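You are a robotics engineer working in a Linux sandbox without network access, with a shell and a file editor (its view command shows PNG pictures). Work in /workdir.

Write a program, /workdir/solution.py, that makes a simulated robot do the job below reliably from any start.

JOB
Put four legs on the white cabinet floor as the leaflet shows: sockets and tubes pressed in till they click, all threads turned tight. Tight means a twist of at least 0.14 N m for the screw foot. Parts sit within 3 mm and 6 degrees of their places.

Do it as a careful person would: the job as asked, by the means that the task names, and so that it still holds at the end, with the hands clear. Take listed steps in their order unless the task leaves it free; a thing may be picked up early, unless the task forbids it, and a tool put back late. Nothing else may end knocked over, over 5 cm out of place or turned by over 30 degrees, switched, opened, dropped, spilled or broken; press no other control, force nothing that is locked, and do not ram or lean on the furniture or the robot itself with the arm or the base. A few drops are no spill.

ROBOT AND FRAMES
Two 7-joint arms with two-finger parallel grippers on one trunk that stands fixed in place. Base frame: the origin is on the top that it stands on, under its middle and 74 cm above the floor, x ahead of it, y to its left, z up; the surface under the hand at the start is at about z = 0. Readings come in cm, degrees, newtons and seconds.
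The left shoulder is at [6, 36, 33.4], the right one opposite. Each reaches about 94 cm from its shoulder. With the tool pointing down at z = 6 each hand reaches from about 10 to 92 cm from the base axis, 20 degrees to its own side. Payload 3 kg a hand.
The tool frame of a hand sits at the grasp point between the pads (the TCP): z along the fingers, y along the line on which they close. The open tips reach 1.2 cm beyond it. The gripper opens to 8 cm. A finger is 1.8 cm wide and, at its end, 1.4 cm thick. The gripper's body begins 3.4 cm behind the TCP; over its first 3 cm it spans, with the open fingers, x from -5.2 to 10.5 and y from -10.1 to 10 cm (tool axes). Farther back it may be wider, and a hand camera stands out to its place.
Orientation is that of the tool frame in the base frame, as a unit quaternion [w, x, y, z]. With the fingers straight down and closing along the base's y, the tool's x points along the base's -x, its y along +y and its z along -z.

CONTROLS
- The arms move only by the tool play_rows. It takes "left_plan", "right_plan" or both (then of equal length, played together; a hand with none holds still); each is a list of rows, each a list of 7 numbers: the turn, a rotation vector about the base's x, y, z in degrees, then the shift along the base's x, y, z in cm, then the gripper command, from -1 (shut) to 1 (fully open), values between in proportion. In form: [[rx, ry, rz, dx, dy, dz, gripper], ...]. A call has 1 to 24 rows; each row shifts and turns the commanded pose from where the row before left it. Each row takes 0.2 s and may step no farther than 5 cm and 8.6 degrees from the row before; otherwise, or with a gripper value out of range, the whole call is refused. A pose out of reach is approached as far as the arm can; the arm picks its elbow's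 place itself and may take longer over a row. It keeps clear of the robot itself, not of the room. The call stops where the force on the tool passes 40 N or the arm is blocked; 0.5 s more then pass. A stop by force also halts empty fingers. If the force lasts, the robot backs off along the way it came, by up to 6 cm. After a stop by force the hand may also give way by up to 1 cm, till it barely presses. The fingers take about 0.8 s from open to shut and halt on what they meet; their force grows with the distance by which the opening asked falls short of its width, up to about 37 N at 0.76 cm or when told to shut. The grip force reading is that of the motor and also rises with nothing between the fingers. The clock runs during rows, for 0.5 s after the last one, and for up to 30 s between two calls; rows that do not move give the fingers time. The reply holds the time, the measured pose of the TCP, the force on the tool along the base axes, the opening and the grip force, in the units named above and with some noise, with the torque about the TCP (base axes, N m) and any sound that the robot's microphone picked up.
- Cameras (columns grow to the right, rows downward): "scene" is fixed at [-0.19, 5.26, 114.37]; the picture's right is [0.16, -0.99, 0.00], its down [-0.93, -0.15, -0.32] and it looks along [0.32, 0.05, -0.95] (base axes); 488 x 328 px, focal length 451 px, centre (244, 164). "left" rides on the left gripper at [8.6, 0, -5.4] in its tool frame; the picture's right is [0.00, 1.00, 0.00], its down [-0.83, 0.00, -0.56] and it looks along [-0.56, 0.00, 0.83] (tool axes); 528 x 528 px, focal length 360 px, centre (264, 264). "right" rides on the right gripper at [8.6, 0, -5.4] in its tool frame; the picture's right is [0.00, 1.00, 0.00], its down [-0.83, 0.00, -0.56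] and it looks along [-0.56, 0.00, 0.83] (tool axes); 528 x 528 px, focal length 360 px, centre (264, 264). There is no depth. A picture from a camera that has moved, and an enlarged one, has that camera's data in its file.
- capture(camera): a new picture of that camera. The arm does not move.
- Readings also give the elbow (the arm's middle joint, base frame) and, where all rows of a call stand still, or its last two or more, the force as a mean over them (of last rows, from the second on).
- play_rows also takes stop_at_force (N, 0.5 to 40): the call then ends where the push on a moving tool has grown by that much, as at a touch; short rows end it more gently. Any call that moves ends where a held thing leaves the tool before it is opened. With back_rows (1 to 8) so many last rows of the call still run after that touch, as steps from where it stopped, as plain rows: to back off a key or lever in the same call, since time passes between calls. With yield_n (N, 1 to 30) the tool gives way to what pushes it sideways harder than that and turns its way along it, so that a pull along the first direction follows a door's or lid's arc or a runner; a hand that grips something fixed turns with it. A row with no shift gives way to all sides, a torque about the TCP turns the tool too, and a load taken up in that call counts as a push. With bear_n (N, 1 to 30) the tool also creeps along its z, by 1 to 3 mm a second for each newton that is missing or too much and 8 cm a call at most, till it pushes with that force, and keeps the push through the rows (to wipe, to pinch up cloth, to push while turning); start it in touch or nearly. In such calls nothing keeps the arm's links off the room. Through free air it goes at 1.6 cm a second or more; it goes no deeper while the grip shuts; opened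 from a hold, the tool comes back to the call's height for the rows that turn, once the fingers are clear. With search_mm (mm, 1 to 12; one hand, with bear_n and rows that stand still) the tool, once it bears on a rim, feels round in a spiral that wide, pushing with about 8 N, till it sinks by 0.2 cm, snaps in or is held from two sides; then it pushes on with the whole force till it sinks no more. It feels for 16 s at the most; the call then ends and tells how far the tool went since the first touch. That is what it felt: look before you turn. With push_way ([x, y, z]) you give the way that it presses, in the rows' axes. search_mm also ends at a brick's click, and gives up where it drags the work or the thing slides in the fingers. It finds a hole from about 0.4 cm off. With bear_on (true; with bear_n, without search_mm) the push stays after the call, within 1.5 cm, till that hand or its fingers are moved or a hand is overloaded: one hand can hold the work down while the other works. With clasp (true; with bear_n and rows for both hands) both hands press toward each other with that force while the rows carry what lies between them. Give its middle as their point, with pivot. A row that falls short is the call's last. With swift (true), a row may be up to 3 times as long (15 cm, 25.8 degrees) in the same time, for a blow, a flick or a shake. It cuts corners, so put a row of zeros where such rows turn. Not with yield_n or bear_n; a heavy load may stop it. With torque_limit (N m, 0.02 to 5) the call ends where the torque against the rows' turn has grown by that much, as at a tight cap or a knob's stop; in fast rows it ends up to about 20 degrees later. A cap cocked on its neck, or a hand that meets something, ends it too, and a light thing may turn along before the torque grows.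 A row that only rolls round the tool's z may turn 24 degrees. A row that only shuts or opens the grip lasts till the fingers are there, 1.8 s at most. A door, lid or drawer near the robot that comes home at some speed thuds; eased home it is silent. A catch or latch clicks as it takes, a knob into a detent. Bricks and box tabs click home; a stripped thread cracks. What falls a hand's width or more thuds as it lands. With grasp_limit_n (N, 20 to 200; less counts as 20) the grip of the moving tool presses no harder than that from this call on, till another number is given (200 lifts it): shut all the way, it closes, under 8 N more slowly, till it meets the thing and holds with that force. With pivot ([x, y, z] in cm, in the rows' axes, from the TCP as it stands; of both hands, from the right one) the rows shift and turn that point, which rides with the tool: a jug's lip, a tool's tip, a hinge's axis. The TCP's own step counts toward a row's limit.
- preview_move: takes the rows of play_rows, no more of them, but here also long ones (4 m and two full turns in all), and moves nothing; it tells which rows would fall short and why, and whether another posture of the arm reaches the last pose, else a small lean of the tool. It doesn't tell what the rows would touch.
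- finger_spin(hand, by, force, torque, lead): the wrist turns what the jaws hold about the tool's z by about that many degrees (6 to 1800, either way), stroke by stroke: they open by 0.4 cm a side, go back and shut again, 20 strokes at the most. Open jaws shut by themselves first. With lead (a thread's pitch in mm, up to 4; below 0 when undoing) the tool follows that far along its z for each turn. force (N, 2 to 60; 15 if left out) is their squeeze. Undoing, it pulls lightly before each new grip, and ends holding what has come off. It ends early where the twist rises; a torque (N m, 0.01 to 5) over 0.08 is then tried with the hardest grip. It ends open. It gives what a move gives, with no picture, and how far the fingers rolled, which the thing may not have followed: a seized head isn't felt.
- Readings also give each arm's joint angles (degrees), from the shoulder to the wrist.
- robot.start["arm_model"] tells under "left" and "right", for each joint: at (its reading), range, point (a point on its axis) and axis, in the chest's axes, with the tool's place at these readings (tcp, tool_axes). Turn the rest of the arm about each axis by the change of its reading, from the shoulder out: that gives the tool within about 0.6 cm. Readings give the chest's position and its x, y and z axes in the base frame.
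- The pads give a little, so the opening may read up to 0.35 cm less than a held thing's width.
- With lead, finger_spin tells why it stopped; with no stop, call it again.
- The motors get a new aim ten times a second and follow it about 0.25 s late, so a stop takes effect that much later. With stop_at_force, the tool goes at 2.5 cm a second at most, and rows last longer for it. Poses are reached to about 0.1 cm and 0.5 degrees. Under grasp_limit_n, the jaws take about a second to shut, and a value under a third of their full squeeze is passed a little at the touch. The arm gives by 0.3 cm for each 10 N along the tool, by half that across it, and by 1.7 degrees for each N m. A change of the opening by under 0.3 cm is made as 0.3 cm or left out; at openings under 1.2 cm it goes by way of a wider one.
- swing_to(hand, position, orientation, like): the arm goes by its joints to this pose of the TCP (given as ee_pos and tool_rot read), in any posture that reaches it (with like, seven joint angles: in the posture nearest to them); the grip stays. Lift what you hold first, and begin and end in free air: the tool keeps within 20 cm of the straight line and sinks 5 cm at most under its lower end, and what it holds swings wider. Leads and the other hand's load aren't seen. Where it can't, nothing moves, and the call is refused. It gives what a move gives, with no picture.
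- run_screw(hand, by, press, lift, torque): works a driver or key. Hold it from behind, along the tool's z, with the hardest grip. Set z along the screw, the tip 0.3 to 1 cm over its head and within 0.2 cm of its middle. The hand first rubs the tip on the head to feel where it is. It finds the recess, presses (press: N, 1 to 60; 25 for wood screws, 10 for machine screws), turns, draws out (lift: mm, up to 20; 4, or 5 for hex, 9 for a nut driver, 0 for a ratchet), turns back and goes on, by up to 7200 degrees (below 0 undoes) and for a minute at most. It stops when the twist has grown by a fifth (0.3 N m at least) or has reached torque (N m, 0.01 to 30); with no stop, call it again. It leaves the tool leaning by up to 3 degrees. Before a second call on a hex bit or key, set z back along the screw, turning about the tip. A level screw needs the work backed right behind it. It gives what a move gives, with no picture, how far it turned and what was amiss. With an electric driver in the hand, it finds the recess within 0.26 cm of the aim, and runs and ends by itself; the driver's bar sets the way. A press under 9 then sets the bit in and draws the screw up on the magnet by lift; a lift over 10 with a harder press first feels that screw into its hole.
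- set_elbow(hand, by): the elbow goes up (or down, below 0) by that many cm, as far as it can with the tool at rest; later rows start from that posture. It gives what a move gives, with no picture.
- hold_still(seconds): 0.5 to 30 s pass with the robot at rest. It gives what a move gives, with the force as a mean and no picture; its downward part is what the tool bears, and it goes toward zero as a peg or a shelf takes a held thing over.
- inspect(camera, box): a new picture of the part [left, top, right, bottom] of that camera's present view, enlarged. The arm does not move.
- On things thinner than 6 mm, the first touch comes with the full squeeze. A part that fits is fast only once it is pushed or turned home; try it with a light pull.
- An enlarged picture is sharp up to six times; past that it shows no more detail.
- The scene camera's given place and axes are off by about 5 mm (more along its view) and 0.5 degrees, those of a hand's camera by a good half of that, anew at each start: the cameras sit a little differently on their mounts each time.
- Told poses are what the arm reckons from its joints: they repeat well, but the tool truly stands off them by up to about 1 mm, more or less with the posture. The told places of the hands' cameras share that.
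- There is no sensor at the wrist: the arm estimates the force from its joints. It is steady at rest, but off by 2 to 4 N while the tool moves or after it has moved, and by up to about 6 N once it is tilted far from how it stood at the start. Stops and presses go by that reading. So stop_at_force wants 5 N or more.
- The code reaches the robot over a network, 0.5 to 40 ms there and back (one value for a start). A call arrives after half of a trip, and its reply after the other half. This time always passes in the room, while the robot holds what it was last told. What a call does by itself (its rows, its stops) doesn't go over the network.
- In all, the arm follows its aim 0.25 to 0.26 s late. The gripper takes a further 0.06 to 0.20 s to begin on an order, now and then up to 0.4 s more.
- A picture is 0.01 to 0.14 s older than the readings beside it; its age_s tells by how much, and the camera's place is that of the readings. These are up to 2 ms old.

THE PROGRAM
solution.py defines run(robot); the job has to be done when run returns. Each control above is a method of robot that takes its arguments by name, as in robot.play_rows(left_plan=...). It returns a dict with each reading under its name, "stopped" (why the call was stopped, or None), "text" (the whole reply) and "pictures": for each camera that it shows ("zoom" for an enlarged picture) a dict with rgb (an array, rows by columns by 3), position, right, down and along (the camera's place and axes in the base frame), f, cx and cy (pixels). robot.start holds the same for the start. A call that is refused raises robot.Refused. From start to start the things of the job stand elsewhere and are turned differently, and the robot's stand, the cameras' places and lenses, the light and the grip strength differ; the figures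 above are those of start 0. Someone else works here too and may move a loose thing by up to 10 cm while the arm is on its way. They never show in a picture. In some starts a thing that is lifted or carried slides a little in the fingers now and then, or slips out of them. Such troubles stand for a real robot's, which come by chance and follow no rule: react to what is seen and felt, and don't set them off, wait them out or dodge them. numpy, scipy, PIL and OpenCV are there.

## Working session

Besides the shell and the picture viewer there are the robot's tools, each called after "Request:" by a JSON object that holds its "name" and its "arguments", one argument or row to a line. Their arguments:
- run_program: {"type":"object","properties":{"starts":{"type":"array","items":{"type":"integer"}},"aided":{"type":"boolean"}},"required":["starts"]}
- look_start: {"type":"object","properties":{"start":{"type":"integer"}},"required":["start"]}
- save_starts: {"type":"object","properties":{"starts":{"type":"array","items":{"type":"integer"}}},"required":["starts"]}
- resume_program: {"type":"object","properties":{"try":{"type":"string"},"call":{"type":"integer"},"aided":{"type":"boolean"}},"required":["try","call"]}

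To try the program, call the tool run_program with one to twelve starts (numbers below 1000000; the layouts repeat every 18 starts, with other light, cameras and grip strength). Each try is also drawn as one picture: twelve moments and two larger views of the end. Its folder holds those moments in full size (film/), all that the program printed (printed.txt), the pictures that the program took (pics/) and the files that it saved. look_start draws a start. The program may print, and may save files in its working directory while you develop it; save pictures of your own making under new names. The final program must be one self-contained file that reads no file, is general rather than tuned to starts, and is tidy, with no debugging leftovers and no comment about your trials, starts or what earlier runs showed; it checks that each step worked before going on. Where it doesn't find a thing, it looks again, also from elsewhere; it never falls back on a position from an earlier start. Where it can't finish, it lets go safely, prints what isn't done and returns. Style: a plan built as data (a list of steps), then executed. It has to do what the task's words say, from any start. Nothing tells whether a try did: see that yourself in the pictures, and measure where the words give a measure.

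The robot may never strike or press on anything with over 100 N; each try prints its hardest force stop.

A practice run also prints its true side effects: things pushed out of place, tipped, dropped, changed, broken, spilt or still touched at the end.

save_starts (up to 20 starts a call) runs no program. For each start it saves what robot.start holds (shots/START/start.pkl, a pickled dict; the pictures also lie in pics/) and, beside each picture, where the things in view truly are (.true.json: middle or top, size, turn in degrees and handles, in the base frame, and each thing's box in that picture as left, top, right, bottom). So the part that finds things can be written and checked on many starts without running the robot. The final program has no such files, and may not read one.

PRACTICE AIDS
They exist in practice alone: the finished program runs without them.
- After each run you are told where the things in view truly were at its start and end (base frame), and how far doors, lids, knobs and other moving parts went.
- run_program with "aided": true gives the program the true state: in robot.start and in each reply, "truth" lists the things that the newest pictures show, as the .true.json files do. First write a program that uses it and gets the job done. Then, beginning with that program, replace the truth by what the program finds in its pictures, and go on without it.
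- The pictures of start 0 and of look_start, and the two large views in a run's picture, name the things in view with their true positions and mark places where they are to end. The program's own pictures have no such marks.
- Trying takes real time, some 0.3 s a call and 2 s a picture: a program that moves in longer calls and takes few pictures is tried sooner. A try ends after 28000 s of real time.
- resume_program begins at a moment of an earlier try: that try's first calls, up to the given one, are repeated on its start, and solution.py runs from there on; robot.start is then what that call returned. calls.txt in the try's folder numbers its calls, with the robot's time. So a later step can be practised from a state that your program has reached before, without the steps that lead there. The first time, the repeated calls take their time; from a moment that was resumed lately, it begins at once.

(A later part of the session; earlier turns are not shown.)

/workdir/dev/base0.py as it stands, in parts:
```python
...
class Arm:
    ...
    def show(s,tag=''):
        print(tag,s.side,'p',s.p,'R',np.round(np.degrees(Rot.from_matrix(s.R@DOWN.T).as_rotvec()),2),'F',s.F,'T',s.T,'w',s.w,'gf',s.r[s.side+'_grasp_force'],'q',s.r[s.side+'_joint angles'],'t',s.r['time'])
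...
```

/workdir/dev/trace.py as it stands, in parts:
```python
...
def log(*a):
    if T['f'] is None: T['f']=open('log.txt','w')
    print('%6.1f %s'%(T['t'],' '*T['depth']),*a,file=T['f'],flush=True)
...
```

Request:
{"name": "run_program", "arguments": {
  "starts": [0,1,2,3,5,6,7,9],
  "aided": true
}}

```text
start 0: the program ran to its end; ended at 1457 s after 698 calls; force stops 0; side effects: none; picture: runs/024_start0/film.png
truly, at the start (base frame, cm): leg socket middle [28.0, 36.5, 3.8], turned -90.0 degrees; leg socket middle [30.6, 54.7, 3.6], turned -80.0 degrees; leg socket middle [28.0, -12.5, 3.8], turned -90.0 degrees; leg socket middle [21.6, -31.5, 2.8], turned -142.0 degrees; leg tube middle [39.7, 41.2, 3.2], turned -91.0 degrees; leg tube middle [49.4, 52.1, 3.2], turned -163.0 degrees; leg tube middle [35.3, -8.2, 3.2], turned 72.0 degrees; leg tube middle [38.0, -30.7, 3.2], turned 117.0 degrees; screw foot middle [46.7, 36.5, 3.8], turned -90.0 degrees; screw foot middle [50.4, 44.5, 3.8], turned -137.0 degrees; screw foot middle [49.9, -8.6, 3.8], turned 95.0 degrees; screw foot middle [47.2, -27.0, 3.8], turned 122.0 degrees; leg leaflet middle [65.4, 14.8, 13.3], turned -90.0 degrees; cabinet floor middle [33.7, 12.0, 2.4], turned -90.0 degrees; leg kit board middle [35.5, 12.0, 1.8], turned -90.0 degrees
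truly, at the end (base frame, cm): leg socket middle [26.2, 23.5, 4.3], turned -90.0 degrees; leg socket middle [41.2, 23.5, 4.3], turned -90.0 degrees; leg socket middle [41.2, 0.5, 4.3], turned -90.0 degrees; leg socket middle [26.2, 0.5, 4.3], turned 90.0 degrees; leg tube middle [41.2, 0.5, 8.3], turned 103.0 degrees; leg tube middle [26.2, 23.5, 8.3], turned -86.0 degrees; leg tube middle [41.2, 23.5, 8.3], turned -137.0 degrees; screw foot middle [26.2, 23.5, 11.7], turned -59.0 degrees; screw foot middle [26.2, 0.5, 11.7], turned 140.0 degrees; screw foot middle [41.2, 0.5, 11.7], turned 123.0 degrees; screw foot middle [41.2, 23.5, 11.7], turned 125.0 degrees
Setback in "screw in the far left foot": the foot has not been turned right down and tight.
Setback in "screw in the near left foot": the foot has not been turned right down and tight.
All four legs are fitted and tight.

start 1: the program ran to its end; ended at 1890 s after 1001 calls; force stops 2, the hardest at 45 N; side effects: none; picture: runs/024_start1/film.png
truly, at the start (base frame, cm): leg socket middle [28.0, 36.5, 3.8], turned -90.0 degrees; leg socket middle [28.0, 47.0, 3.8], turned -90.0 degrees; leg socket middle [31.2, -18.3, 3.5], turned -115.0 degrees; leg socket middle [19.6, -22.7, 2.8], turned 114.0 degrees; leg tube middle [38.0, 36.5, 5.6], turned -90.0 degrees; leg tube middle [46.8, 53.1, 3.2], turned 73.0 degrees; leg tube middle [39.3, -17.3, 3.2], turned 75.0 degrees; leg tube middle [39.9, -27.0, 3.2], turned 86.0 degrees; screw foot middle [49.9, 37.1, 3.8], turned 11.0 degrees; screw foot middle [50.8, 45.8, 3.8], turned 81.0 degrees; screw foot middle [46.1, -9.3, 3.8], turned -10.0 degrees; screw foot middle [61.5, -25.4, 2.3], turned -67.0 degrees; leg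 leaflet middle [65.3, 18.6, 13.3], turned -88.0 degrees; leg kit board middle [35.5, 12.0, 1.8], turned -90.0 degrees; cabinet floor middle [33.7, 12.0, 2.4], turned -90.0 degrees
truly, at the end (base frame, cm): leg socket middle [26.2, 23.5, 4.3], turned -90.0 degrees; leg socket middle [26.2, 0.5, 4.3], turned -90.0 degrees; leg socket middle [41.2, 0.5, 4.3], turned -90.0 degrees; leg socket middle [41.2, 23.5, 4.3], turned 90.0 degrees; leg tube middle [41.2, 0.5, 8.3], turned -149.0 degrees; leg tube middle [26.2, 23.5, 8.3], turned -98.0 degrees; leg tube middle [41.2, 23.5, 8.3], turned -172.0 degrees; screw foot middle [26.2, 23.5, 11.7], turned 178.0 degrees; screw foot middle [41.2, 23.5, 11.7], turned 42.0 degrees; screw foot middle [41.2, 0.5, 11.7], turned -8.0 degrees; screw foot middle [26.2, 0.5, 11.7], turned -112.0 degrees
Setback in "press in the far left socket": the socket slipped out of the fingers.
Setback in "press in the near right socket": the socket cannot be put down as it is held.
Setback in "screw in the far right foot": the foot has not been turned right down and tight.
Setback in "screw in the far left foot": the foot has not been turned right down and tight.
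Setback in "screw in the near left foot": the foot has not been turned right down and tight.
Setback in "screw in the near right foot": the foot slipped out of the fingers.
Setback in "screw in the near right foot": the foot has not been turned right down and tight.
All four legs are fitted and tight.

start 2: the program ran to its end; ended at 684 s after 465 calls; force stops 0; side effects: none; picture: runs/024_start2/film.png
truly, at the start (base frame, cm): leg socket middle [23.0, 26.5, 3.8], turned -90.0 degrees; leg socket middle [25.6, 44.5, 3.6], turned -88.0 degrees; leg socket middle [24.9, -44.0, 2.0], turned -74.0 degrees; leg socket middle [26.3, -30.7, 3.8], turned 33.0 degrees; leg tube middle [34.9, 30.7, 3.2], turned -144.0 degrees; leg tube middle [16.7, 49.4, 1.7], turned 49.0 degrees; leg tube middle [2.1, -22.6, 1.7], turned -162.0 degrees; leg tube middle [37.8, -30.7, 3.2], turned 157.0 degrees; screw foot middle [41.7, 26.5, 3.8], turned -90.0 degrees; screw foot middle [46.0, 34.0, 3.8], turned -25.0 degrees; screw foot middle [41.7, -22.5, 3.8], turned -90.0 degrees; screw foot middle [49.4, -40.1, 1.9], turned 55.0 degrees; leg leaflet middle [60.7, 0.2, 13.3], turned -92.0 degrees; cabinet floor middle [28.7, 2.0, 2.4], turned -90.0 degrees; leg kit board middle [30.5, 2.0, 1.8], turned -90.0 degrees
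truly, at the end (base frame, cm): leg socket middle [36.2, -9.5, 4.3], turned -90.0 degrees; leg socket middle [21.2, -9.5, 4.3], turned -90.0 degrees; leg socket middle [21.2, 13.5, 4.3], turned -90.0 degrees; leg socket middle [36.2, 13.5, 4.3], turned 90.0 degrees; leg tube middle [36.2, -9.5, 8.3], turned 107.0 degrees; leg tube middle [16.7, 49.4, 1.7], turned 49.0 degrees; leg tube middle [2.1, -22.6, 1.7], turned -162.0 degrees; leg tube middle [36.2, 13.5, 8.3], turned 74.0 degrees; screw foot middle [41.7, 26.5, 3.8], turned -90.0 degrees; screw foot middle [46.0, 34.0, 3.8], turned -25.0 degrees; screw foot middle [41.7, -22.5, 3.8], turned -90.0 degrees; screw foot middle [49.4, -40.1, 1.9], turned 55.0 degrees; cabinet floor middle [28.7, 2.0, 2.4], turned -90.0 degrees; leg kit board middle [30.5, 2.0, 1.8], turned -90.0 degrees
Setback in "press in the near left tube": the fingers did not close on the tube as planned.
Setback in "press in the near left tube": the right arm refused the way that was planned.
Setback in "press in the near left tube": the right arm refused the way that was planned.
Setback in "press in the near left tube": the fingers did not close on the tube as planned.
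Setback in "press in the near left tube": no free way was found for the right arm.
Setback in "press in the near left tube": no free way was found for the right arm.
Setback in "press in the near left tube": no free way was found for the right arm.
Not done: press in the near left tube; press in the near right tube; screw in the far right foot; screw in the far left foot; screw in the near left foot; screw in the near right foot; check the legs; draw the arms back (no free way was found for the right arm).

start 3: the program ran to its end; ended at 1395 s after 691 calls; force stops 0; side effects: none; picture: runs/024_start3/film.png
truly, at the start (base frame, cm): leg socket middle [28.0, 36.5, 3.8], turned -90.0 degrees; leg socket middle [28.0, 47.0, 3.8], turned -90.0 degrees; leg socket middle [17.0, -16.6, 2.0], turned -179.0 degrees; leg socket middle [32.6, -20.8, 3.8], turned -128.0 degrees; leg tube middle [47.0, 40.4, 3.2], turned -85.0 degrees; leg tube middle [44.0, 53.3, 3.2], turned 171.0 degrees; leg tube middle [38.0, -12.5, 5.6], turned -90.0 degrees; leg tube middle [44.8, -29.8, 3.2], turned 75.0 degrees; screw foot middle [42.0, 33.6, 3.8], turned -141.0 degrees; screw foot middle [51.6, 52.8, 3.8], turned -140.0 degrees; screw foot middle [30.3, -9.4, 3.8], turned 161.0 degrees; screw foot middle [42.5, -22.8, 3.8], turned -86.0 degrees; leg leaflet middle [65.6, 9.7, 13.3], turned -93.0 degrees; cabinet floor middle [33.7, 12.0, 2.4], turned -90.0 degrees; leg kit board middle [35.5, 12.0, 1.8], turned -90.0 degrees
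truly, at the end (base frame, cm): leg socket middle [26.2, 23.5, 4.3], turned -90.0 degrees; leg socket middle [26.2, 0.5, 4.3], turned -90.0 degrees; leg socket middle [41.2, 23.5, 4.3], turned 90.0 degrees; leg socket middle [41.2, 0.5, 4.3], turned -90.0 degrees; leg tube middle [41.2, 23.5, 8.3], turned 33.0 degrees; leg tube middle [41.2, 0.5, 8.3], turned -79.0 degrees; leg tube middle [26.2, 23.5, 8.3], turned -39.0 degrees; screw foot middle [26.2, 0.5, 11.7], turned 179.0 degrees; screw foot middle [41.2, 0.5, 11.7], turned 56.0 degrees; screw foot middle [41.2, 23.5, 11.7], turned -152.0 degrees; screw foot middle [26.2, 23.5, 11.7], turned -49.0 degrees
Setback in "screw in the far right foot": the left arm refused the way that was planned.
Setback in "screw in the far right foot": the left arm refused the way that was planned.
Setback in "screw in the far right foot": the left arm refused the way that was planned.
Setback in "screw in the far left foot": the foot has not been turned right down and tight.
Setback in "screw in the near left foot": the foot has not been turned right down and tight.
All four legs are fitted and tight.

start 5: the program ran to its end; ended at 1625 s after 860 calls; force stops 0; side effects: none; picture: runs/024_start5/film.png
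truly, at the start (base frame, cm): leg socket middle [28.0, 26.5, 3.8], turned -90.0 degrees; leg socket middle [29.8, 44.9, 2.8], turned 6.0 degrees; leg socket middle [18.4, -27.6, 2.8], turned -112.0 degrees; leg socket middle [28.6, -40.3, 2.8], turned 39.0 degrees; leg tube middle [38.5, 33.0, 3.2], turned 87.0 degrees; leg tube middle [22.6, 43.2, 3.2], turned 30.0 degrees; leg tube middle [38.0, -22.5, 5.6], turned -90.0 degrees; leg tube middle [38.0, -33.0, 5.6], turned -90.0 degrees; screw foot middle [42.8, 25.6, 3.8], turned -162.0 degrees; screw foot middle [44.5, 42.9, 3.8], turned -77.0 degrees; screw foot middle [46.7, -22.5, 3.8], turned -90.0 degrees; screw foot middle [49.6, -40.4, 3.8], turned -13.0 degrees; leg leaflet middle [65.5, 2.1, 13.3], turned -93.0 degrees; cabinet floor middle [33.7, 2.0, 2.4], turned -90.0 degrees; leg kit board middle [35.5, 2.0, 1.8], turned -90.0 degrees
truly, at the end (base frame, cm): leg socket middle [41.2, -9.5, 4.3], turned -90.0 degrees; leg socket middle [26.2, 13.5, 4.3], turned -90.0 degrees; leg socket middle [26.2, -9.5, 4.3], turned -90.0 degrees; leg socket middle [41.2, 13.5, 4.3], turned 90.0 degrees; leg tube middle [26.2, -9.5, 8.3], turned -9.0 degrees; leg tube middle [26.2, 13.5, 8.3], turned -36.0 degrees; leg tube middle [41.2, -9.5, 8.3], turned -69.0 degrees; leg tube middle [41.2, 13.5, 8.3], turned -141.0 degrees; screw foot middle [26.2, 13.5, 11.7], turned -156.0 degrees; screw foot middle [26.2, -9.5, 11.7], turned -97.0 degrees; screw foot middle [41.2, -9.5, 11.7], turned -91.0 degrees; screw foot middle [41.2, 13.5, 11.7], turned 48.0 degrees
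Setback in "press in the near right socket": the socket was not recognised from close by.
Setback in "press in the near right socket": the fingers did not close on the socket as planned.
Setback in "press in the near left tube": the fingers did not close on the tube as planned.
Setback in "press in the near left tube": the fingers did not close on the tube as planned.
Setback in "screw in the far left foot": the foot has not been turned right down and tight.
Setback in "screw in the near left foot": the foot has not been turned right down and tight.
Setback in "check the legs": the socket of the far right leg was not seen to sit right.
All four legs are fitted and tight.

start 6: the program ran to its end; ended at 1474 s after 748 calls; force stops 1, the hardest at 44 N; side effects: none; picture: runs/024_start6/film.png
truly, at the start (base frame, cm): leg socket middle [28.0, 31.5, 3.8], turned -90.0 degrees; leg socket middle [28.0, 42.0, 3.8], turned -90.0 degrees; leg socket middle [27.5, -37.1, 2.8], turned 36.0 degrees; leg socket middle [27.6, -23.3, 3.5], turned 115.0 degrees; leg tube middle [38.0, 31.5, 5.6], turned -90.0 degrees; leg tube middle [25.2, 48.8, 3.2], turned 95.0 degrees; leg tube middle [38.0, -17.5, 5.6], turned -90.0 degrees; leg tube middle [43.8, -34.0, 3.2], turned -116.0 degrees; screw foot middle [46.7, 31.5, 3.8], turned -90.0 degrees; screw foot middle [40.0, 58.4, 2.3], turned -56.0 degrees; screw foot middle [43.7, -20.1, 3.8], turned 0.0 degrees; screw foot middle [50.8, -28.7, 3.8], turned 113.0 degrees; leg leaflet middle [65.5, 2.2, 13.3], turned -89.0 degrees; cabinet floor middle [33.7, 7.0, 2.4], turned -90.0 degrees; leg kit board middle [35.5, 7.0, 1.8], turned -90.0 degrees
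truly, at the end (base frame, cm): leg socket middle [41.2, -4.5, 4.3], turned -90.0 degrees; leg socket middle [26.2, 18.5, 4.3], turned -90.0 degrees; leg socket middle [26.2, -4.5, 4.3], turned -90.0 degrees; leg socket middle [41.2, 18.5, 4.3], turned -90.0 degrees; leg tube middle [41.2, 18.5, 8.3], turned -93.0 degrees; leg tube middle [26.2, -4.5, 8.3], turned -63.0 degrees; leg tube middle [41.2, -4.5, 8.3], turned -81.0 degrees; leg tube middle [26.2, 18.5, 8.3], turned -85.0 degrees; screw foot middle [41.2, -4.5, 11.7], turned -115.0 degrees; screw foot middle [26.2, -4.5, 11.7], turned 30.0 degrees; screw foot middle [26.2, 18.5, 11.7], turned -118.0 degrees; screw foot middle [41.2, 18.5, 11.7], turned 137.0 degrees
Setback in "press in the near left tube": a foot no longer lies where it was seen.
Setback in "screw in the far left foot": the foot has not been turned right down and tight.
Setback in "screw in the near left foot": the foot has not been turned right down and tight.
All four legs are fitted and tight.

start 7: the program ran to its end; ended at 1461 s after 750 calls; force stops 0; side effects: none; picture: runs/024_start7/film.png
truly, at the start (base frame, cm): leg socket middle [28.0, 16.5, 3.8], turned -90.0 degrees; leg socket middle [33.4, 34.4, 3.6], turned -105.0 degrees; leg socket middle [19.4, -41.3, 3.6], turned 170.0 degrees; leg socket middle [24.6, -50.6, 3.6], turned 87.0 degrees; leg tube middle [48.7, 22.8, 3.2], turned -89.0 degrees; leg tube middle [38.0, 27.0, 5.6], turned -90.0 degrees; leg tube middle [26.3, -27.7, 3.2], turned -97.0 degrees; leg tube middle [38.0, -43.0, 5.6], turned -90.0 degrees; screw foot middle [45.3, 13.4, 3.8], turned 11.0 degrees; screw foot middle [49.5, 31.6, 3.8], turned 8.0 degrees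; screw foot middle [49.9, -32.9, 3.8], turned -112.0 degrees; screw foot middle [42.4, -50.7, 3.8], turned 14.0 degrees; leg leaflet middle [64.6, -10.1, 13.3], turned -92.0 degrees; cabinet floor middle [33.7, -8.0, 2.4], turned -90.0 degrees; leg kit board middle [35.5, -8.0, 1.8], turned -90.0 degrees
truly, at the end (base frame, cm): leg socket middle [41.2, -19.5, 4.3], turned -90.0 degrees; leg socket middle [41.2, 3.5, 4.3], turned -90.0 degrees; leg socket middle [26.2, -19.5, 4.3], turned -90.0 degrees; leg socket middle [26.2, 3.5, 4.3], turned 90.0 degrees; leg tube middle [26.2, 3.5, 8.3], turned -58.0 degrees; leg tube middle [41.2, -19.5, 8.3], turned -161.0 degrees; leg tube middle [26.2, -19.5, 8.3], turned 108.0 degrees; leg tube middle [41.2, 3.5, 8.3], turned -116.0 degrees; screw foot middle [26.2, 3.5, 11.7], turned 2.0 degrees; screw foot middle [26.2, -19.5, 11.7], turned -69.0 degrees; screw foot middle [41.2, 3.5, 11.7], turned -68.0 degrees; screw foot middle [41.2, -19.5, 11.7], turned 62.0 degrees
Setback in "press in the near left socket": the right arm refused the way that was planned.
Setback in "press in the near right socket": the fingers did not close on the socket as planned.
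Setback in "screw in the far left foot": the foot has not been turned right down and tight.
Setback in "screw in the near left foot": the foot has not been turned right down and tight.
All four legs are fitted and tight.

start 9: the program ran to its end; ended at 1396 s after 676 calls; force stops 1, the hardest at 44 N; side effects: none; picture: runs/024_start9/film.png
truly, at the start (base frame, cm): leg socket middle [28.0, 26.5, 3.8], turned -90.0 degrees; leg socket middle [28.0, 37.0, 3.8], turned -90.0 degrees; leg socket middle [26.2, -43.0, 2.0], turned -95.0 degrees; leg socket middle [20.3, -27.0, 2.9], turned 75.0 degrees; leg tube middle [42.3, 33.3, 3.2], turned -13.0 degrees; leg tube middle [34.6, 43.9, 3.2], turned -57.0 degrees; leg tube middle [42.7, -26.5, 3.2], turned -7.0 degrees; leg tube middle [52.7, -47.2, 1.7], turned 147.0 degrees; screw foot middle [46.7, 26.5, 3.8], turned -90.0 degrees; screw foot middle [51.1, 37.0, 3.8], turned 22.0 degrees; screw foot middle [46.7, -22.5, 3.8], turned -90.0 degrees; leg leaflet middle [63.3, 6.8, 13.3], turned -90.0 degrees; cabinet floor middle [33.7, 2.0, 2.4], turned -90.0 degrees; leg kit board middle [35.5, 2.0, 1.8], turned -90.0 degrees
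truly, at the end (base frame, cm): leg socket middle [41.2, -9.5, 4.3], turned -90.0 degrees; leg socket middle [41.2, 13.5, 4.3], turned -90.0 degrees; leg socket middle [26.2, 13.5, 4.3], turned -90.0 degrees; leg socket middle [26.2, -9.5, 4.3], turned 90.0 degrees; leg tube middle [26.2, -9.5, 8.3], turned -80.0 degrees; leg tube middle [41.2, -9.5, 8.3], turned 99.0 degrees; leg tube middle [26.2, 13.5, 8.3], turned -123.0 degrees; leg tube middle [41.2, 13.5, 8.3], turned -75.0 degrees; screw foot middle [26.2, 13.5, 11.7], turned -70.0 degrees; screw foot middle [41.2, -9.5, 11.7], turned -6.0 degrees; screw foot middle [41.2, 13.5, 11.7], turned -41.0 degrees; screw foot middle [26.2, -9.5, 11.7], turned 102.0 degrees
Setback in "press in the near right socket": the fingers did not close on the socket as planned.
Setback in "screw in the near left foot": the foot has not been turned right down and tight.
All four legs are fitted and tight.
```

```bash
cd /workdir && ls runs | tail -9 && grep -h END runs/024_*/log.txt && echo && grep -B6 "SETBACK in screw_tight : the foot has" runs/024_start0/log.txt | cut -c1-220 && grep -h "finger" runs/024_start{1,3,5}/log.txt | grep '\. finger' | cut -c1-200 | head -30
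```

```text
023_start0
024_start0
024_start1
024_start2
024_start3
024_start5
024_start6
024_start7
024_start9
1453.9  END cpu 85 views 135
1886.6  END cpu 138 views 208
 684.1  END cpu 279 views 78
1390.5  END cpu 96 views 133
1622.9  END cpu 141 views 177
1469.4  END cpu 98 views 151
1457.5  END cpu 110 views 150
1394.0  END cpu 93 views 129

 809.3   put_in -> (False, 'foot [41.21 23.58 12.92] t0 q0.72') (0.7s cpu)
 809.3   screw_tight 
 813.9    check_in_place -> ([79], 'foot [41.22 23.57 12.96] t1 q0.85', array([0.01, 1.24, 0.69]), 'err [0.02 0.17 0.06] tilt 0.7/0') (0.0s cpu)
 881.9    . finger [1800, 3.0] [41.19 23.49 13.75] F [-0.2  0.7  2.2] o6.55 ['fingers rolled: 1030.0', 'strokes: 7']
 910.1    . finger [360, 3.0] [41.15 23.54 13.45] F [0.7 1.3 1.2] o6.55 ['fingers rolled: 360.0', 'strokes: 3']
 915.4    check_in_place -> ([80], 'foot [41.22 23.55 11.81] t1 q0.84', array([0.03, 0.09, 0.58]), 'err [0.02 0.05 0.01] tilt 0.6/0') (0.0s cpu)
 915.4    SETBACK in screw_tight : the foot has not been turned right down and tight view 80 call 451
--
1042.8   put_in -> (False, 'foot [26.21 23.58 12.92] t0 q0.75') (0.7s cpu)
1042.8   screw_tight 
1049.8    check_in_place -> ([99], 'foot [26.23 23.6  12.99] t1 q0.94', array([0.03, 1.27, 1.34]), 'err [0.03 0.1  0.09] tilt 1.3/0') (0.0s cpu)
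1120.7    . finger [1800, 3.0] [26.25 23.47 13.78] F [-0.8  1.   1.1] o6.53 ['fingers rolled: 1030.0', 'strokes: 7']
1149.8    . finger [360, 3.0] [26.2  23.48 13.37] F [-0.7  0.9  1.2] o6.57 ['fingers rolled: 360.0', 'strokes: 3']
1155.1    check_in_place -> ([100], 'foot [26.22 23.59 11.82] t1 q0.80', array([0.02, 0.1 , 0.5 ]), 'err [0.02 0.09 0.02] tilt 0.5/0') (0.0s cpu)
1155.1    SETBACK in screw_tight : the foot has not been turned right down and tight view 100 call 543
 878.9    . finger [1800, 3.0] [41.14  0.48 13.87] F [ 0.5  2.2 -0.6] o6.47 ['fingers rolled: 1000.0', 'strokes: 7']
 908.0    . finger [360, 3.0] [41.13  0.51 13.56] F [1.  1.6 0. ] o6.49 ['fingers rolled: 360.0', 'strokes: 3']
 979.6    . finger [1800, 3.0] [41.09  0.52 13.52] F [ 0.6  0.7 -2. ] o6.58 ['fingers rolled: 63.0', 'strokes: 3', 'stopped: the twist at the wrist rose to the torque asked for']
1110.7    . finger [1800, 3.0] [41.16 23.52 13.85] F [ 0.1  0.6 -0.8] o6.49 ['fingers rolled: 1030.0', 'strokes: 7']
1139.6    . finger [360, 3.0] [41.16 23.47 13.58] F [-0.4  1.6 -0.7] o6.47 ['fingers rolled: 360.0', 'strokes: 3']
1213.0    . finger [1800, 3.0] [41.17 23.58 13.64] F [ 0.   1.9 -0.7] o6.49 ['fingers rolled: 48.0', 'strokes: 2', 'stopped: the twist at the wrist rose to the torque asked for']
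1356.9    . finger [1800, 3.0] [26.19 23.47 13.72] F [ 0.5  1.7 -2.8] o6.45 ['fingers rolled: 1010.0', 'strokes: 7']
1386.1    . finger [360, 3.0] [26.17 23.47 13.45] F [ 0.   1.1 -0.8] o6.56 ['fingers rolled: 360.0', 'strokes: 3']
1468.8    . finger [1800, 3.0] [26.18 23.51 13.48] F [ 1.1  1.6 -3.1] o6.47 ['fingers rolled: 64.0', 'strokes: 4', 'stopped: the twist at the wrist rose to the torque asked for']
1738.7    . finger [1800, 3.0] [26.2   0.49 13.92] F [-0.8  2.5 -0.9] o6.47 ['fingers rolled: 990.0', 'strokes: 7']
1768.0    . finger [360, 3.0] [26.19  0.51 13.61] F [ 0.1  3.1 -0.1] o6.47 ['fingers rolled: 360.0', 'strokes: 3']
1849.2    . finger [1800, 3.0] [26.19  0.47 13.59] F [0.4 1.2 0.5] o6.51 ['fingers rolled: 97.0', 'strokes: 4', 'stopped: the twist at the wrist rose to the torque asked for']
 687.6    . finger [1800, 3.0] [41.19  0.5  13.73] F [-1.5 -0.9 -0.5] o6.50 ['fingers rolled: 1090.0', 'strokes: 7']
 724.9    . finger [360, 3.0] [41.16  0.54 13.43] F [-0.6 -1.1 -1.5] o6.55 ['fingers rolled: 316.0', 'strokes: 4', 'stopped: the twist at the wrist rose to the torque asked for']
 854.9    . finger [1800, 3.0] [41.26 23.5  13.91] F [-0.3  0.7  1. ] o6.53 ['fingers rolled: 1030.0', 'strokes: 7']
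 883.6    . finger [360, 3.0] [41.28 23.46 13.61] F [2.2 0.6 0.8] o6.53 ['fingers rolled: 360.0', 'strokes: 3']
 953.0    . finger [1800, 3.0] [41.21 23.43 13.69] F [ 0.4  1.7 -0.8] o6.50 ['fingers rolled: 42.0', 'strokes: 2', 'stopped: the twist at the wrist rose to the torque asked for']
1075.9    . finger [1800, 3.0] [26.22 23.42 13.81] F [1.7 0.  1.5] o6.53 ['fingers rolled: 1010.0', 'strokes: 7']
1105.5    . finger [360, 3.0] [26.22 23.44 13.59] F [ 1.4 -0.6 -0.5] o6.60 ['fingers rolled: 360.0', 'strokes: 3']
1180.6    . finger [1800, 3.0] [26.2  23.45 13.54] F [ 1.1  0.5 -1. ] o6.50 ['fingers rolled: 64.0', 'strokes: 4', 'stopped: the twist at the wrist rose to the torque asked for']
1311.9    . finger [1800, 3.0] [26.15  0.52 13.77] F [-1.1 -1.2  0.6] o6.47 ['fingers rolled: 1090.0', 'strokes: 7']
1348.2    . finger [360, 3.0] [26.16  0.51 13.43] F [-1.4 -0.9 -0.9] o6.50 ['fingers rolled: 302.0', 'strokes: 4', 'stopped: the twist at the wrist rose to the torque asked for']
 892.9    . finger [1800, 3.0] [41.1  -9.46 13.96] F [0.1 0.8 1.2] o6.47 ['fingers rolled: 1120.0', 'strokes: 7']
 937.8    . finger [360, 3.0] [41.1  -9.49 13.77] F [-0.7  1.  -0.1] o6.55 ['fingers rolled: 312.0', 'strokes: 5', 'stopped: the twist at the wrist rose to the torque asked for']
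1068.9    . finger [1800, 3.0] [41.28 13.48 13.92] F [0.6 0.  0.4] o6.63 ['fingers rolled: 1010.0', 'strokes: 7']
1097.3    . finger [360, 3.0] [41.23 13.51 13.63] F [0.8 0.8 2.1] o6.51 ['fingers rolled: 360.0', 'strokes: 3']
1179.5    . finger [1800, 3.0] [41.23 13.51 13.58] F [0.9 0.2 0.3] o6.51 ['fingers rolled: 64.0', 'strokes: 4', 'stopped: the twist at the wrist rose to the torque asked for']
1296.6    . finger [1800, 3.0] [26.28 13.47 13.91] F [ 0.6 -0.1  2.4] o6.47 ['fingers rolled: 1010.0', 'strokes: 7']
1326.5    . finger [360, 3.0] [26.31 13.53 13.68] F [-0.2  0.6  1.1] o6.47 ['fingers rolled: 360.0', 'strokes: 3']
1399.3    . finger [1800, 3.0] [26.24 13.52 13.79] F [ 1.  -0.2  1.2] o6.51 ['fingers rolled: 64.0', 'strokes: 3', 'stopped: the twist at the wrist rose to the torque asked for']
```

```bash
cd /workdir && grep -H "REFUSED\|OFF POSTURE" runs/024_*/log.txt | sed 's/runs.024_//; s/.log.txt//; s/  */ /g' | awk -F: '{k=$1 substr($2,1,7); if(k!=p) print; p=k}' | cut -c1-170 | head -50; grep -c REFUSED runs/024_*/log.txt
```

```text
start0: 379.0 REFUSED [-110. 17. 80. 163. -120. -21. 66.] [ -5. 28. 51. 125. -109. 38. -26.]
start0: 621.5 OFF POSTURE [ 30. 2. 15. 136. -1. 42. 1.] [ 51. 2. -5. 136. 0. 42. 0.]
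start2: 457.5 REFUSED [ 34. -58. 1. 163. 82. 48. -47.] [ 29. -83. -4. 169. 107. 36. -59.]
start2: 514.9 REFUSED [ -9. 33. 149. 169. 146. -29. 60.] [-53. 62. 125. 167. 152. -19. 55.]
start2: 575.2 REFUSED [-13. 53. 84. 153. -37. 88. -12.] [ 2. 16. 73. 167. -59. 131. -20.]
start2: 631.6 OFF POSTURE [-134. -46. 46. 117. -71. 133. 116.] [ 23. -65. -54. 116. 81. 150. -7.]
start3: 499.9 REFUSED [ 47. 67. 51. 103. -72. 144. -1.] [ 49. 58. 48. 106. -68. 138. 2.]
start5: 206.4 REFUSED [ 73. 71. -92. 161. 75. 99. -22.] [123. -59. -93. 158. -65. 67. 61.]
start7: 196.9 REFUSED [ 70. 49. -94. 161. 47. 73. -42.] [ 57. 25. -118. 168. 55. 105. -42.]
start7: 392.7 REFUSED [ 15. -37. -21. 159. -56. 108. 36.] [-44. 45. 97. 152. -52. 98. 9.]
start7: 595.6 REFUSED [ 31. 31. 40. 100. 4. 48. -127.] [ -3. 41. 65. 131. 117. 30. 5.]
start9: 487.3 REFUSED [-111. 53. 114. 158. -46. 51. -42.] [ -6. 34. 60. 139. 116. 39. 5.]
runs/024_start0/log.txt:4
runs/024_start1/log.txt:0
runs/024_start2/log.txt:41
runs/024_start3/log.txt:27
runs/024_start5/log.txt:10
runs/024_start6/log.txt:0
runs/024_start7/log.txt:17
runs/024_start9/log.txt:1
```

```bash
cd /workdir && cat > show.sh <<'E'
#!/bin/bash
# show.sh run from to
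awk -v a=$2 -v b=$3 '$1+0>=a && $1+0<=b && $1 ~ /^[0-9]+\.[0-9]$/' runs/$1/log.txt | sed 's/  */ /g; s/np.True_/T/; s/np.False_/F/; s/ ([0-9.]*s cpu)//' | awk '/REFUSED/{n++; if(n>1 && !all){last=$0; next}} !/REFUSED/{if(n>1)print "   ...",n,last; n=0} {print}' | cut -c1-${4:-200}
E
chmod +x show.sh; ./show.sh 024_start2 395 700; echo; ./show.sh 024_start3 470 580; echo; ./show.sh 024_start7 170 215
```

```text
 400.8 recognise -> (T, [46, 47], 'tube [56.88 46.95 1.79] t92 q0.73', 'err [0.08 0.05 0.09] tilt 91.5/90', 'last 0.78')
 405.7 recognise -> (T, [46, 47, 48], 'tube [56.85 46.88 1.78] t91 q0.67', 'err [ 0.05 -0.02 0.08] tilt 91.0/90', 'last 0.82')
 405.7 pick_up left tube [56.85 46.88 1.78] t91 q0.67 fit c3.3 w3.4 z3.1 s0.0 p-60 slant32 o5.6
 418.4 pick_up -> o3.35
 425.4 look_at_load -> v49 moved 0.16 hold [ 2.63 -0.06 1.93] axis [-0.86 0.01 -0.51] q0.84 err [-0.05 0.03 -0.01] tilt 0.6/1
 427.4 look_at_load -> v50 moved 0.05 hold [ 2.65 -0.07 1.9 ] axis [-0.86 0. -0.51] q0.81 err [-0.02 -0.03 0.03] tilt 0.1/1
 432.8 . play_r [6] [36.44 13.7 11.72] F [0.1 2.7 2.7] o3.35 ['stopped in row 12 (left hand): felt']
 439.7 . play_r [30, 4] [36.4 13.62 11.59] F [-0.4 2.7 0.5] o3.35 ['the left went: [-0.05, -0.08, -0.15]', 'heard: snap', 'stopped in row 3 (left hand): it sank and bears again, or is held from']
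 439.7 let go tube [36.13 13.52 8.34] t1 q0.67 tool [36.4 13.62 11.59]
 444.0 put_in -> (True, 'tube [36.19 13.53 8.3 ] t0 q0.67')
 444.0 fit_part ======== tube [-7.5 11.5 0. ] call 285
 444.0 next_grasp -> right tube [ 2.05 -22.55 1.65] t89 q0.55 fit c13.9 w3.4 z3.1 s0.5 p90 slant15 o4.4
 457.5 REFUSED [ 34. -58. 1. 163. 82. 48. -47.] [ 29. -83. -4. 169. 107. 36. -59.]
   ... 2  457.5 REFUSED [ 34. -58. 1. 163. 82. 48. -47.] [ 30. -77. -2. 167. 101. 39. -56.]
 457.5 OFF POSTURE [ 69. -63. -51. 157. -103. -24. 101.] [ 31. -72. -2. 166. 96. 41. -54.]
 495.1 recognise -> (T, [51, 52], 'tube [ 2.03 -22.62 1.72] t89 q0.66', 'err [-0.07 -0.02 0.02] tilt 89.5/90', 'last 0.63')
 504.6 recognise -> (T, [51, 52, 53], 'tube [ 2. -22.64 1.75] t89 q0.68', 'err [-0.1 -0.04 0.05] tilt 88.8/90', 'last 0.89')
 504.6 pick_up right tube [ 2. -22.64 1.75] t89 q0.68 ASIDE c17.2 w3.4 z2.0 s0.5 p90 slant7 o4.4
 514.9 SETBACK in pick_up : the fingers did not close on the tube as planned view 53 call 317
 514.9 survey 
 514.9 REFUSED [ -9. 33. 149. 169. 146. -29. 60.] [-53. 62. 125. 167. 152. -19. 55.]
   ... 19  514.9 REFUSED [-46. 58. 129. 167. 150. -22. 57.] [-46. 58. 129. 167. 150. -22. 57.]
 514.9 SETBACK in survey : the right arm refused the way that was planned view 53 call 321
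 514.9 survey 
 557.5 note_parts -> views [54, 55, 56, 57, 58, 59, 60, 61, 62, 63]
 557.5 fit_part ======== tube [-7.5 11.5 0. ] call 354
 557.5 next_grasp -> right tube [ 1.98 -22.64 1.4 ] t91 q0.49 ASIDE c22.4 w3.4 z1.0 s0.9 p90 slant15 o5.6
 575.2 REFUSED [-13. 53. 84. 153. -37. 88. -12.] [ 2. 16. 73. 167. -59. 131. -20.]
   ... 20  575.2 REFUSED [ -2. 23. 77. 164. -52. 117. -20.] [ -2. 23. 77. 164. -52. 118. -20.]
 575.2 SETBACK in reach_for : the right arm refused the way that was planned view 64 call 364
 575.2 survey 
 615.0 note_parts -> views [65, 66, 67, 68, 69, 70, 71, 72, 73, 74]
 615.0 fit_part ======== tube [-7.5 11.5 0. ] call 396
 615.0 next_grasp -> right tube [ 2.07 -22.48 1.73] t91 q0.50 fit c18.6 w3.4 z3.1 s0.5 p90 slant15 o4.4
 631.6 OFF POSTURE [-134. -46. 46. 117. -71. 133. 116.] [ 23. -65. -54. 116. 81. 150. -7.]
 664.1 recognise -> (T, [75, 76], 'tube [ 2.05 -22.63 1.72] t90 q0.67', 'err [-0.05 -0.03 0.02] tilt 89.6/90', 'last 0.65')
 674.2 recognise -> (T, [75, 76, 77], 'tube [ 2. -22.64 1.72] t89 q0.67', 'err [-0.1 -0.04 0.02] tilt 89.1/90', 'last 0.87')
 674.2 pick_up right tube [ 2. -22.64 1.72] t89 q0.67 ASIDE c20.2 w3.4 z2.0 s0.5 p90 slant10 o4.4
 684.1 SETBACK in pick_up : the fingers did not close on the tube as planned view 77 call 424
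 684.1 survey 
 684.1 SETBACK in survey : no free way was found for the right arm view 77 call 424
 684.1 survey 
 684.1 SETBACK in survey : no free way was found for the right arm view 77 call 424
 684.1 survey 
 684.1 SETBACK in survey : no free way was found for the right arm view 77 call 424
 684.1 END cpu 279 views 78

 476.4 pick_up -> o3.30
 485.1 look_at_load -> v55 moved 0.44 hold [-3.34 -0.01 0.34] axis [ 1. -0. 0.06] q0.80 err [-0.02 0.06 -0.21] tilt 3.3/2
 487.2 look_at_load -> v56 moved 0.14 hold [-3.41 -0.02 0.4 ] axis [ 1. -0. 0.07] q0.72 err [ 0.1 0.08 -0.31] tilt 0.6/2
 492.4 . play_r [6] [25.76 0.02 12.15] F [-0.3 -1.3 -5.7] o3.30 ['stopped in row 11 (left hand): felt']
 495.9 . play_r [30, 4] [25.9 0.2 11.34] F [ 0.2 -2.2 -3.1] o3.30 ['the left went: [0.12, 0.16, -0.68]', 'heard: snap', 'stopped in row 3 (left hand): it sank and bears again, or is held from']
 495.9 let go tube [26.35 0.66 7.97] t0 q0.75 tool [25.9 0.2 11.34]
 499.9 put_in -> (True, 'tube [26.18 0.5 8.3 ] t0 q0.75')
 499.9 fit_part ======== foot [ 7.5 -11.5 0. ] call 316
 499.9 next_grasp -> right foot [ 42.58 -22.84 3.73] t1 q0.63 fit c1.1 w5.1 z1.5 s0.0 p15 slant16 o7.3
 499.9 REFUSED [ 47. 67. 51. 103. -72. 144. -1.] [ 49. 58. 48. 106. -68. 138. 2.]
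   ... 11  499.9 REFUSED [ 48. 63. 49. 104. -70. 141. -0.] [ 48. 63. 49. 104. -70. 141. 0.]
 499.9 SETBACK in reach_for : the left arm refused the way that was planned view 56 call 317
 499.9 survey 
 499.9 REFUSED [ 48. 63. 49. 104. -70. 141. -0.] [ 58. 57. 35. 98. -67. 153. 5.]
   ... 8  499.9 REFUSED [ 48. 63. 49. 104. -70. 141. -0.] [ 48. 63. 49. 104. -70. 142. 0.]
 499.9 SETBACK in survey : the left arm refused the way that was planned view 56 call 317
 499.9 survey 
 499.9 REFUSED [ 48. 63. 49. 104. -70. 141. -0.] [ 47. 60. 48. 104. -65. 140. -2.]
   ... 8  499.9 REFUSED [ 48. 63. 49. 104. -70. 141. -0.] [ 48. 63. 49. 104. -70. 141. -0.]
 499.9 SETBACK in survey : the left arm refused the way that was planned view 56 call 317
 499.9 survey 
 543.6 note_parts -> views [57, 58, 59, 60, 61, 62, 63, 64, 65, 66]
 543.6 fit_part ======== foot [ 7.5 -11.5 0. ] call 349
 543.6 next_grasp -> left foot [51.71 52.92 3.8 ] t0 q0.70 fit c0.9 w5.1 z1.5 s0.0 p0 slant0 o7.3
 560.9 recognise -> (T, [67, 68], 'foot [51.74 52.9 3.73] t1 q0.72', 'err [ 0.14 0.1 -0.07] tilt 0.7/0', 'last 0.73')
 566.0 recognise -> (T, [67, 68, 69], 'foot [51.75 52.89 3.75] t2 q0.77', 'err [ 0.15 0.09 -0.05] tilt 1.6/0', 'last 0.79')
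 566.0 pick_up left foot [51.75 52.89 3.75] t2 q0.77 fit c1.1 w5.1 z1.5 s0.0 p0 slant2 o7.3
 576.2 pick_up -> o5.10

 180.4 recognise -> (T, [27, 28], 'socket [ 24.55 -50.48 3.59] t0 q0.81', 'err [-0.05 0.12 -0.01] tilt 0.4/0', 'last 0.79')
 186.6 recognise -> (T, [27, 28, 29], 'socket [ 24.53 -50.45 3.58] t0 q0.88', 'err [-0.07 0.15 -0.02] tilt 0.2/0', 'last 1.07')
 186.6 pick_up right socket [ 24.53 -50.45 3.58] t0 q0.88 fit c3.2 w3.9 z1.4 s0.0 p30 slant30 o6.1
 196.9 pick_up -> o3.80
 196.9 REFUSED [ 70. 49. -94. 161. 47. 73. -42.] [ 57. 25. -118. 168. 55. 105. -42.]
   ... 14  196.9 REFUSED [ 62. 34. -109. 166. 53. 95. -42.] [ 61. 33. -110. 166. 53. 95. -42.]
 196.9 SETBACK in carry : the right arm refused the way that was planned view 29 call 139
 196.9 lay_aside 
 196.9 REFUSED [ 62. 34. -109. 166. 53. 95. -42.] [ -9. 10. -17. 105. 30. 82. 54.]
 207.3 look_at_load -> v30 moved 0.33 hold [-0.41 0.06 1.46] axis [ 0.51 0. -0.86] q1.14 err [0.07 0.3 0.2 ] tilt 0.6/0
 210.8 . play_r [5] [ 59.98 -52.38 3.72] F [-1.2 1.1 2.8] o3.80 ['stopped in row 9 (right hand): felt']
 210.8 let go socket [ 60.05 -51.99 2.26] t0 q0.88 tool [ 59.98 -52.38 3.72]
 215.0 lay_aside ->
 215.0 survey 
```

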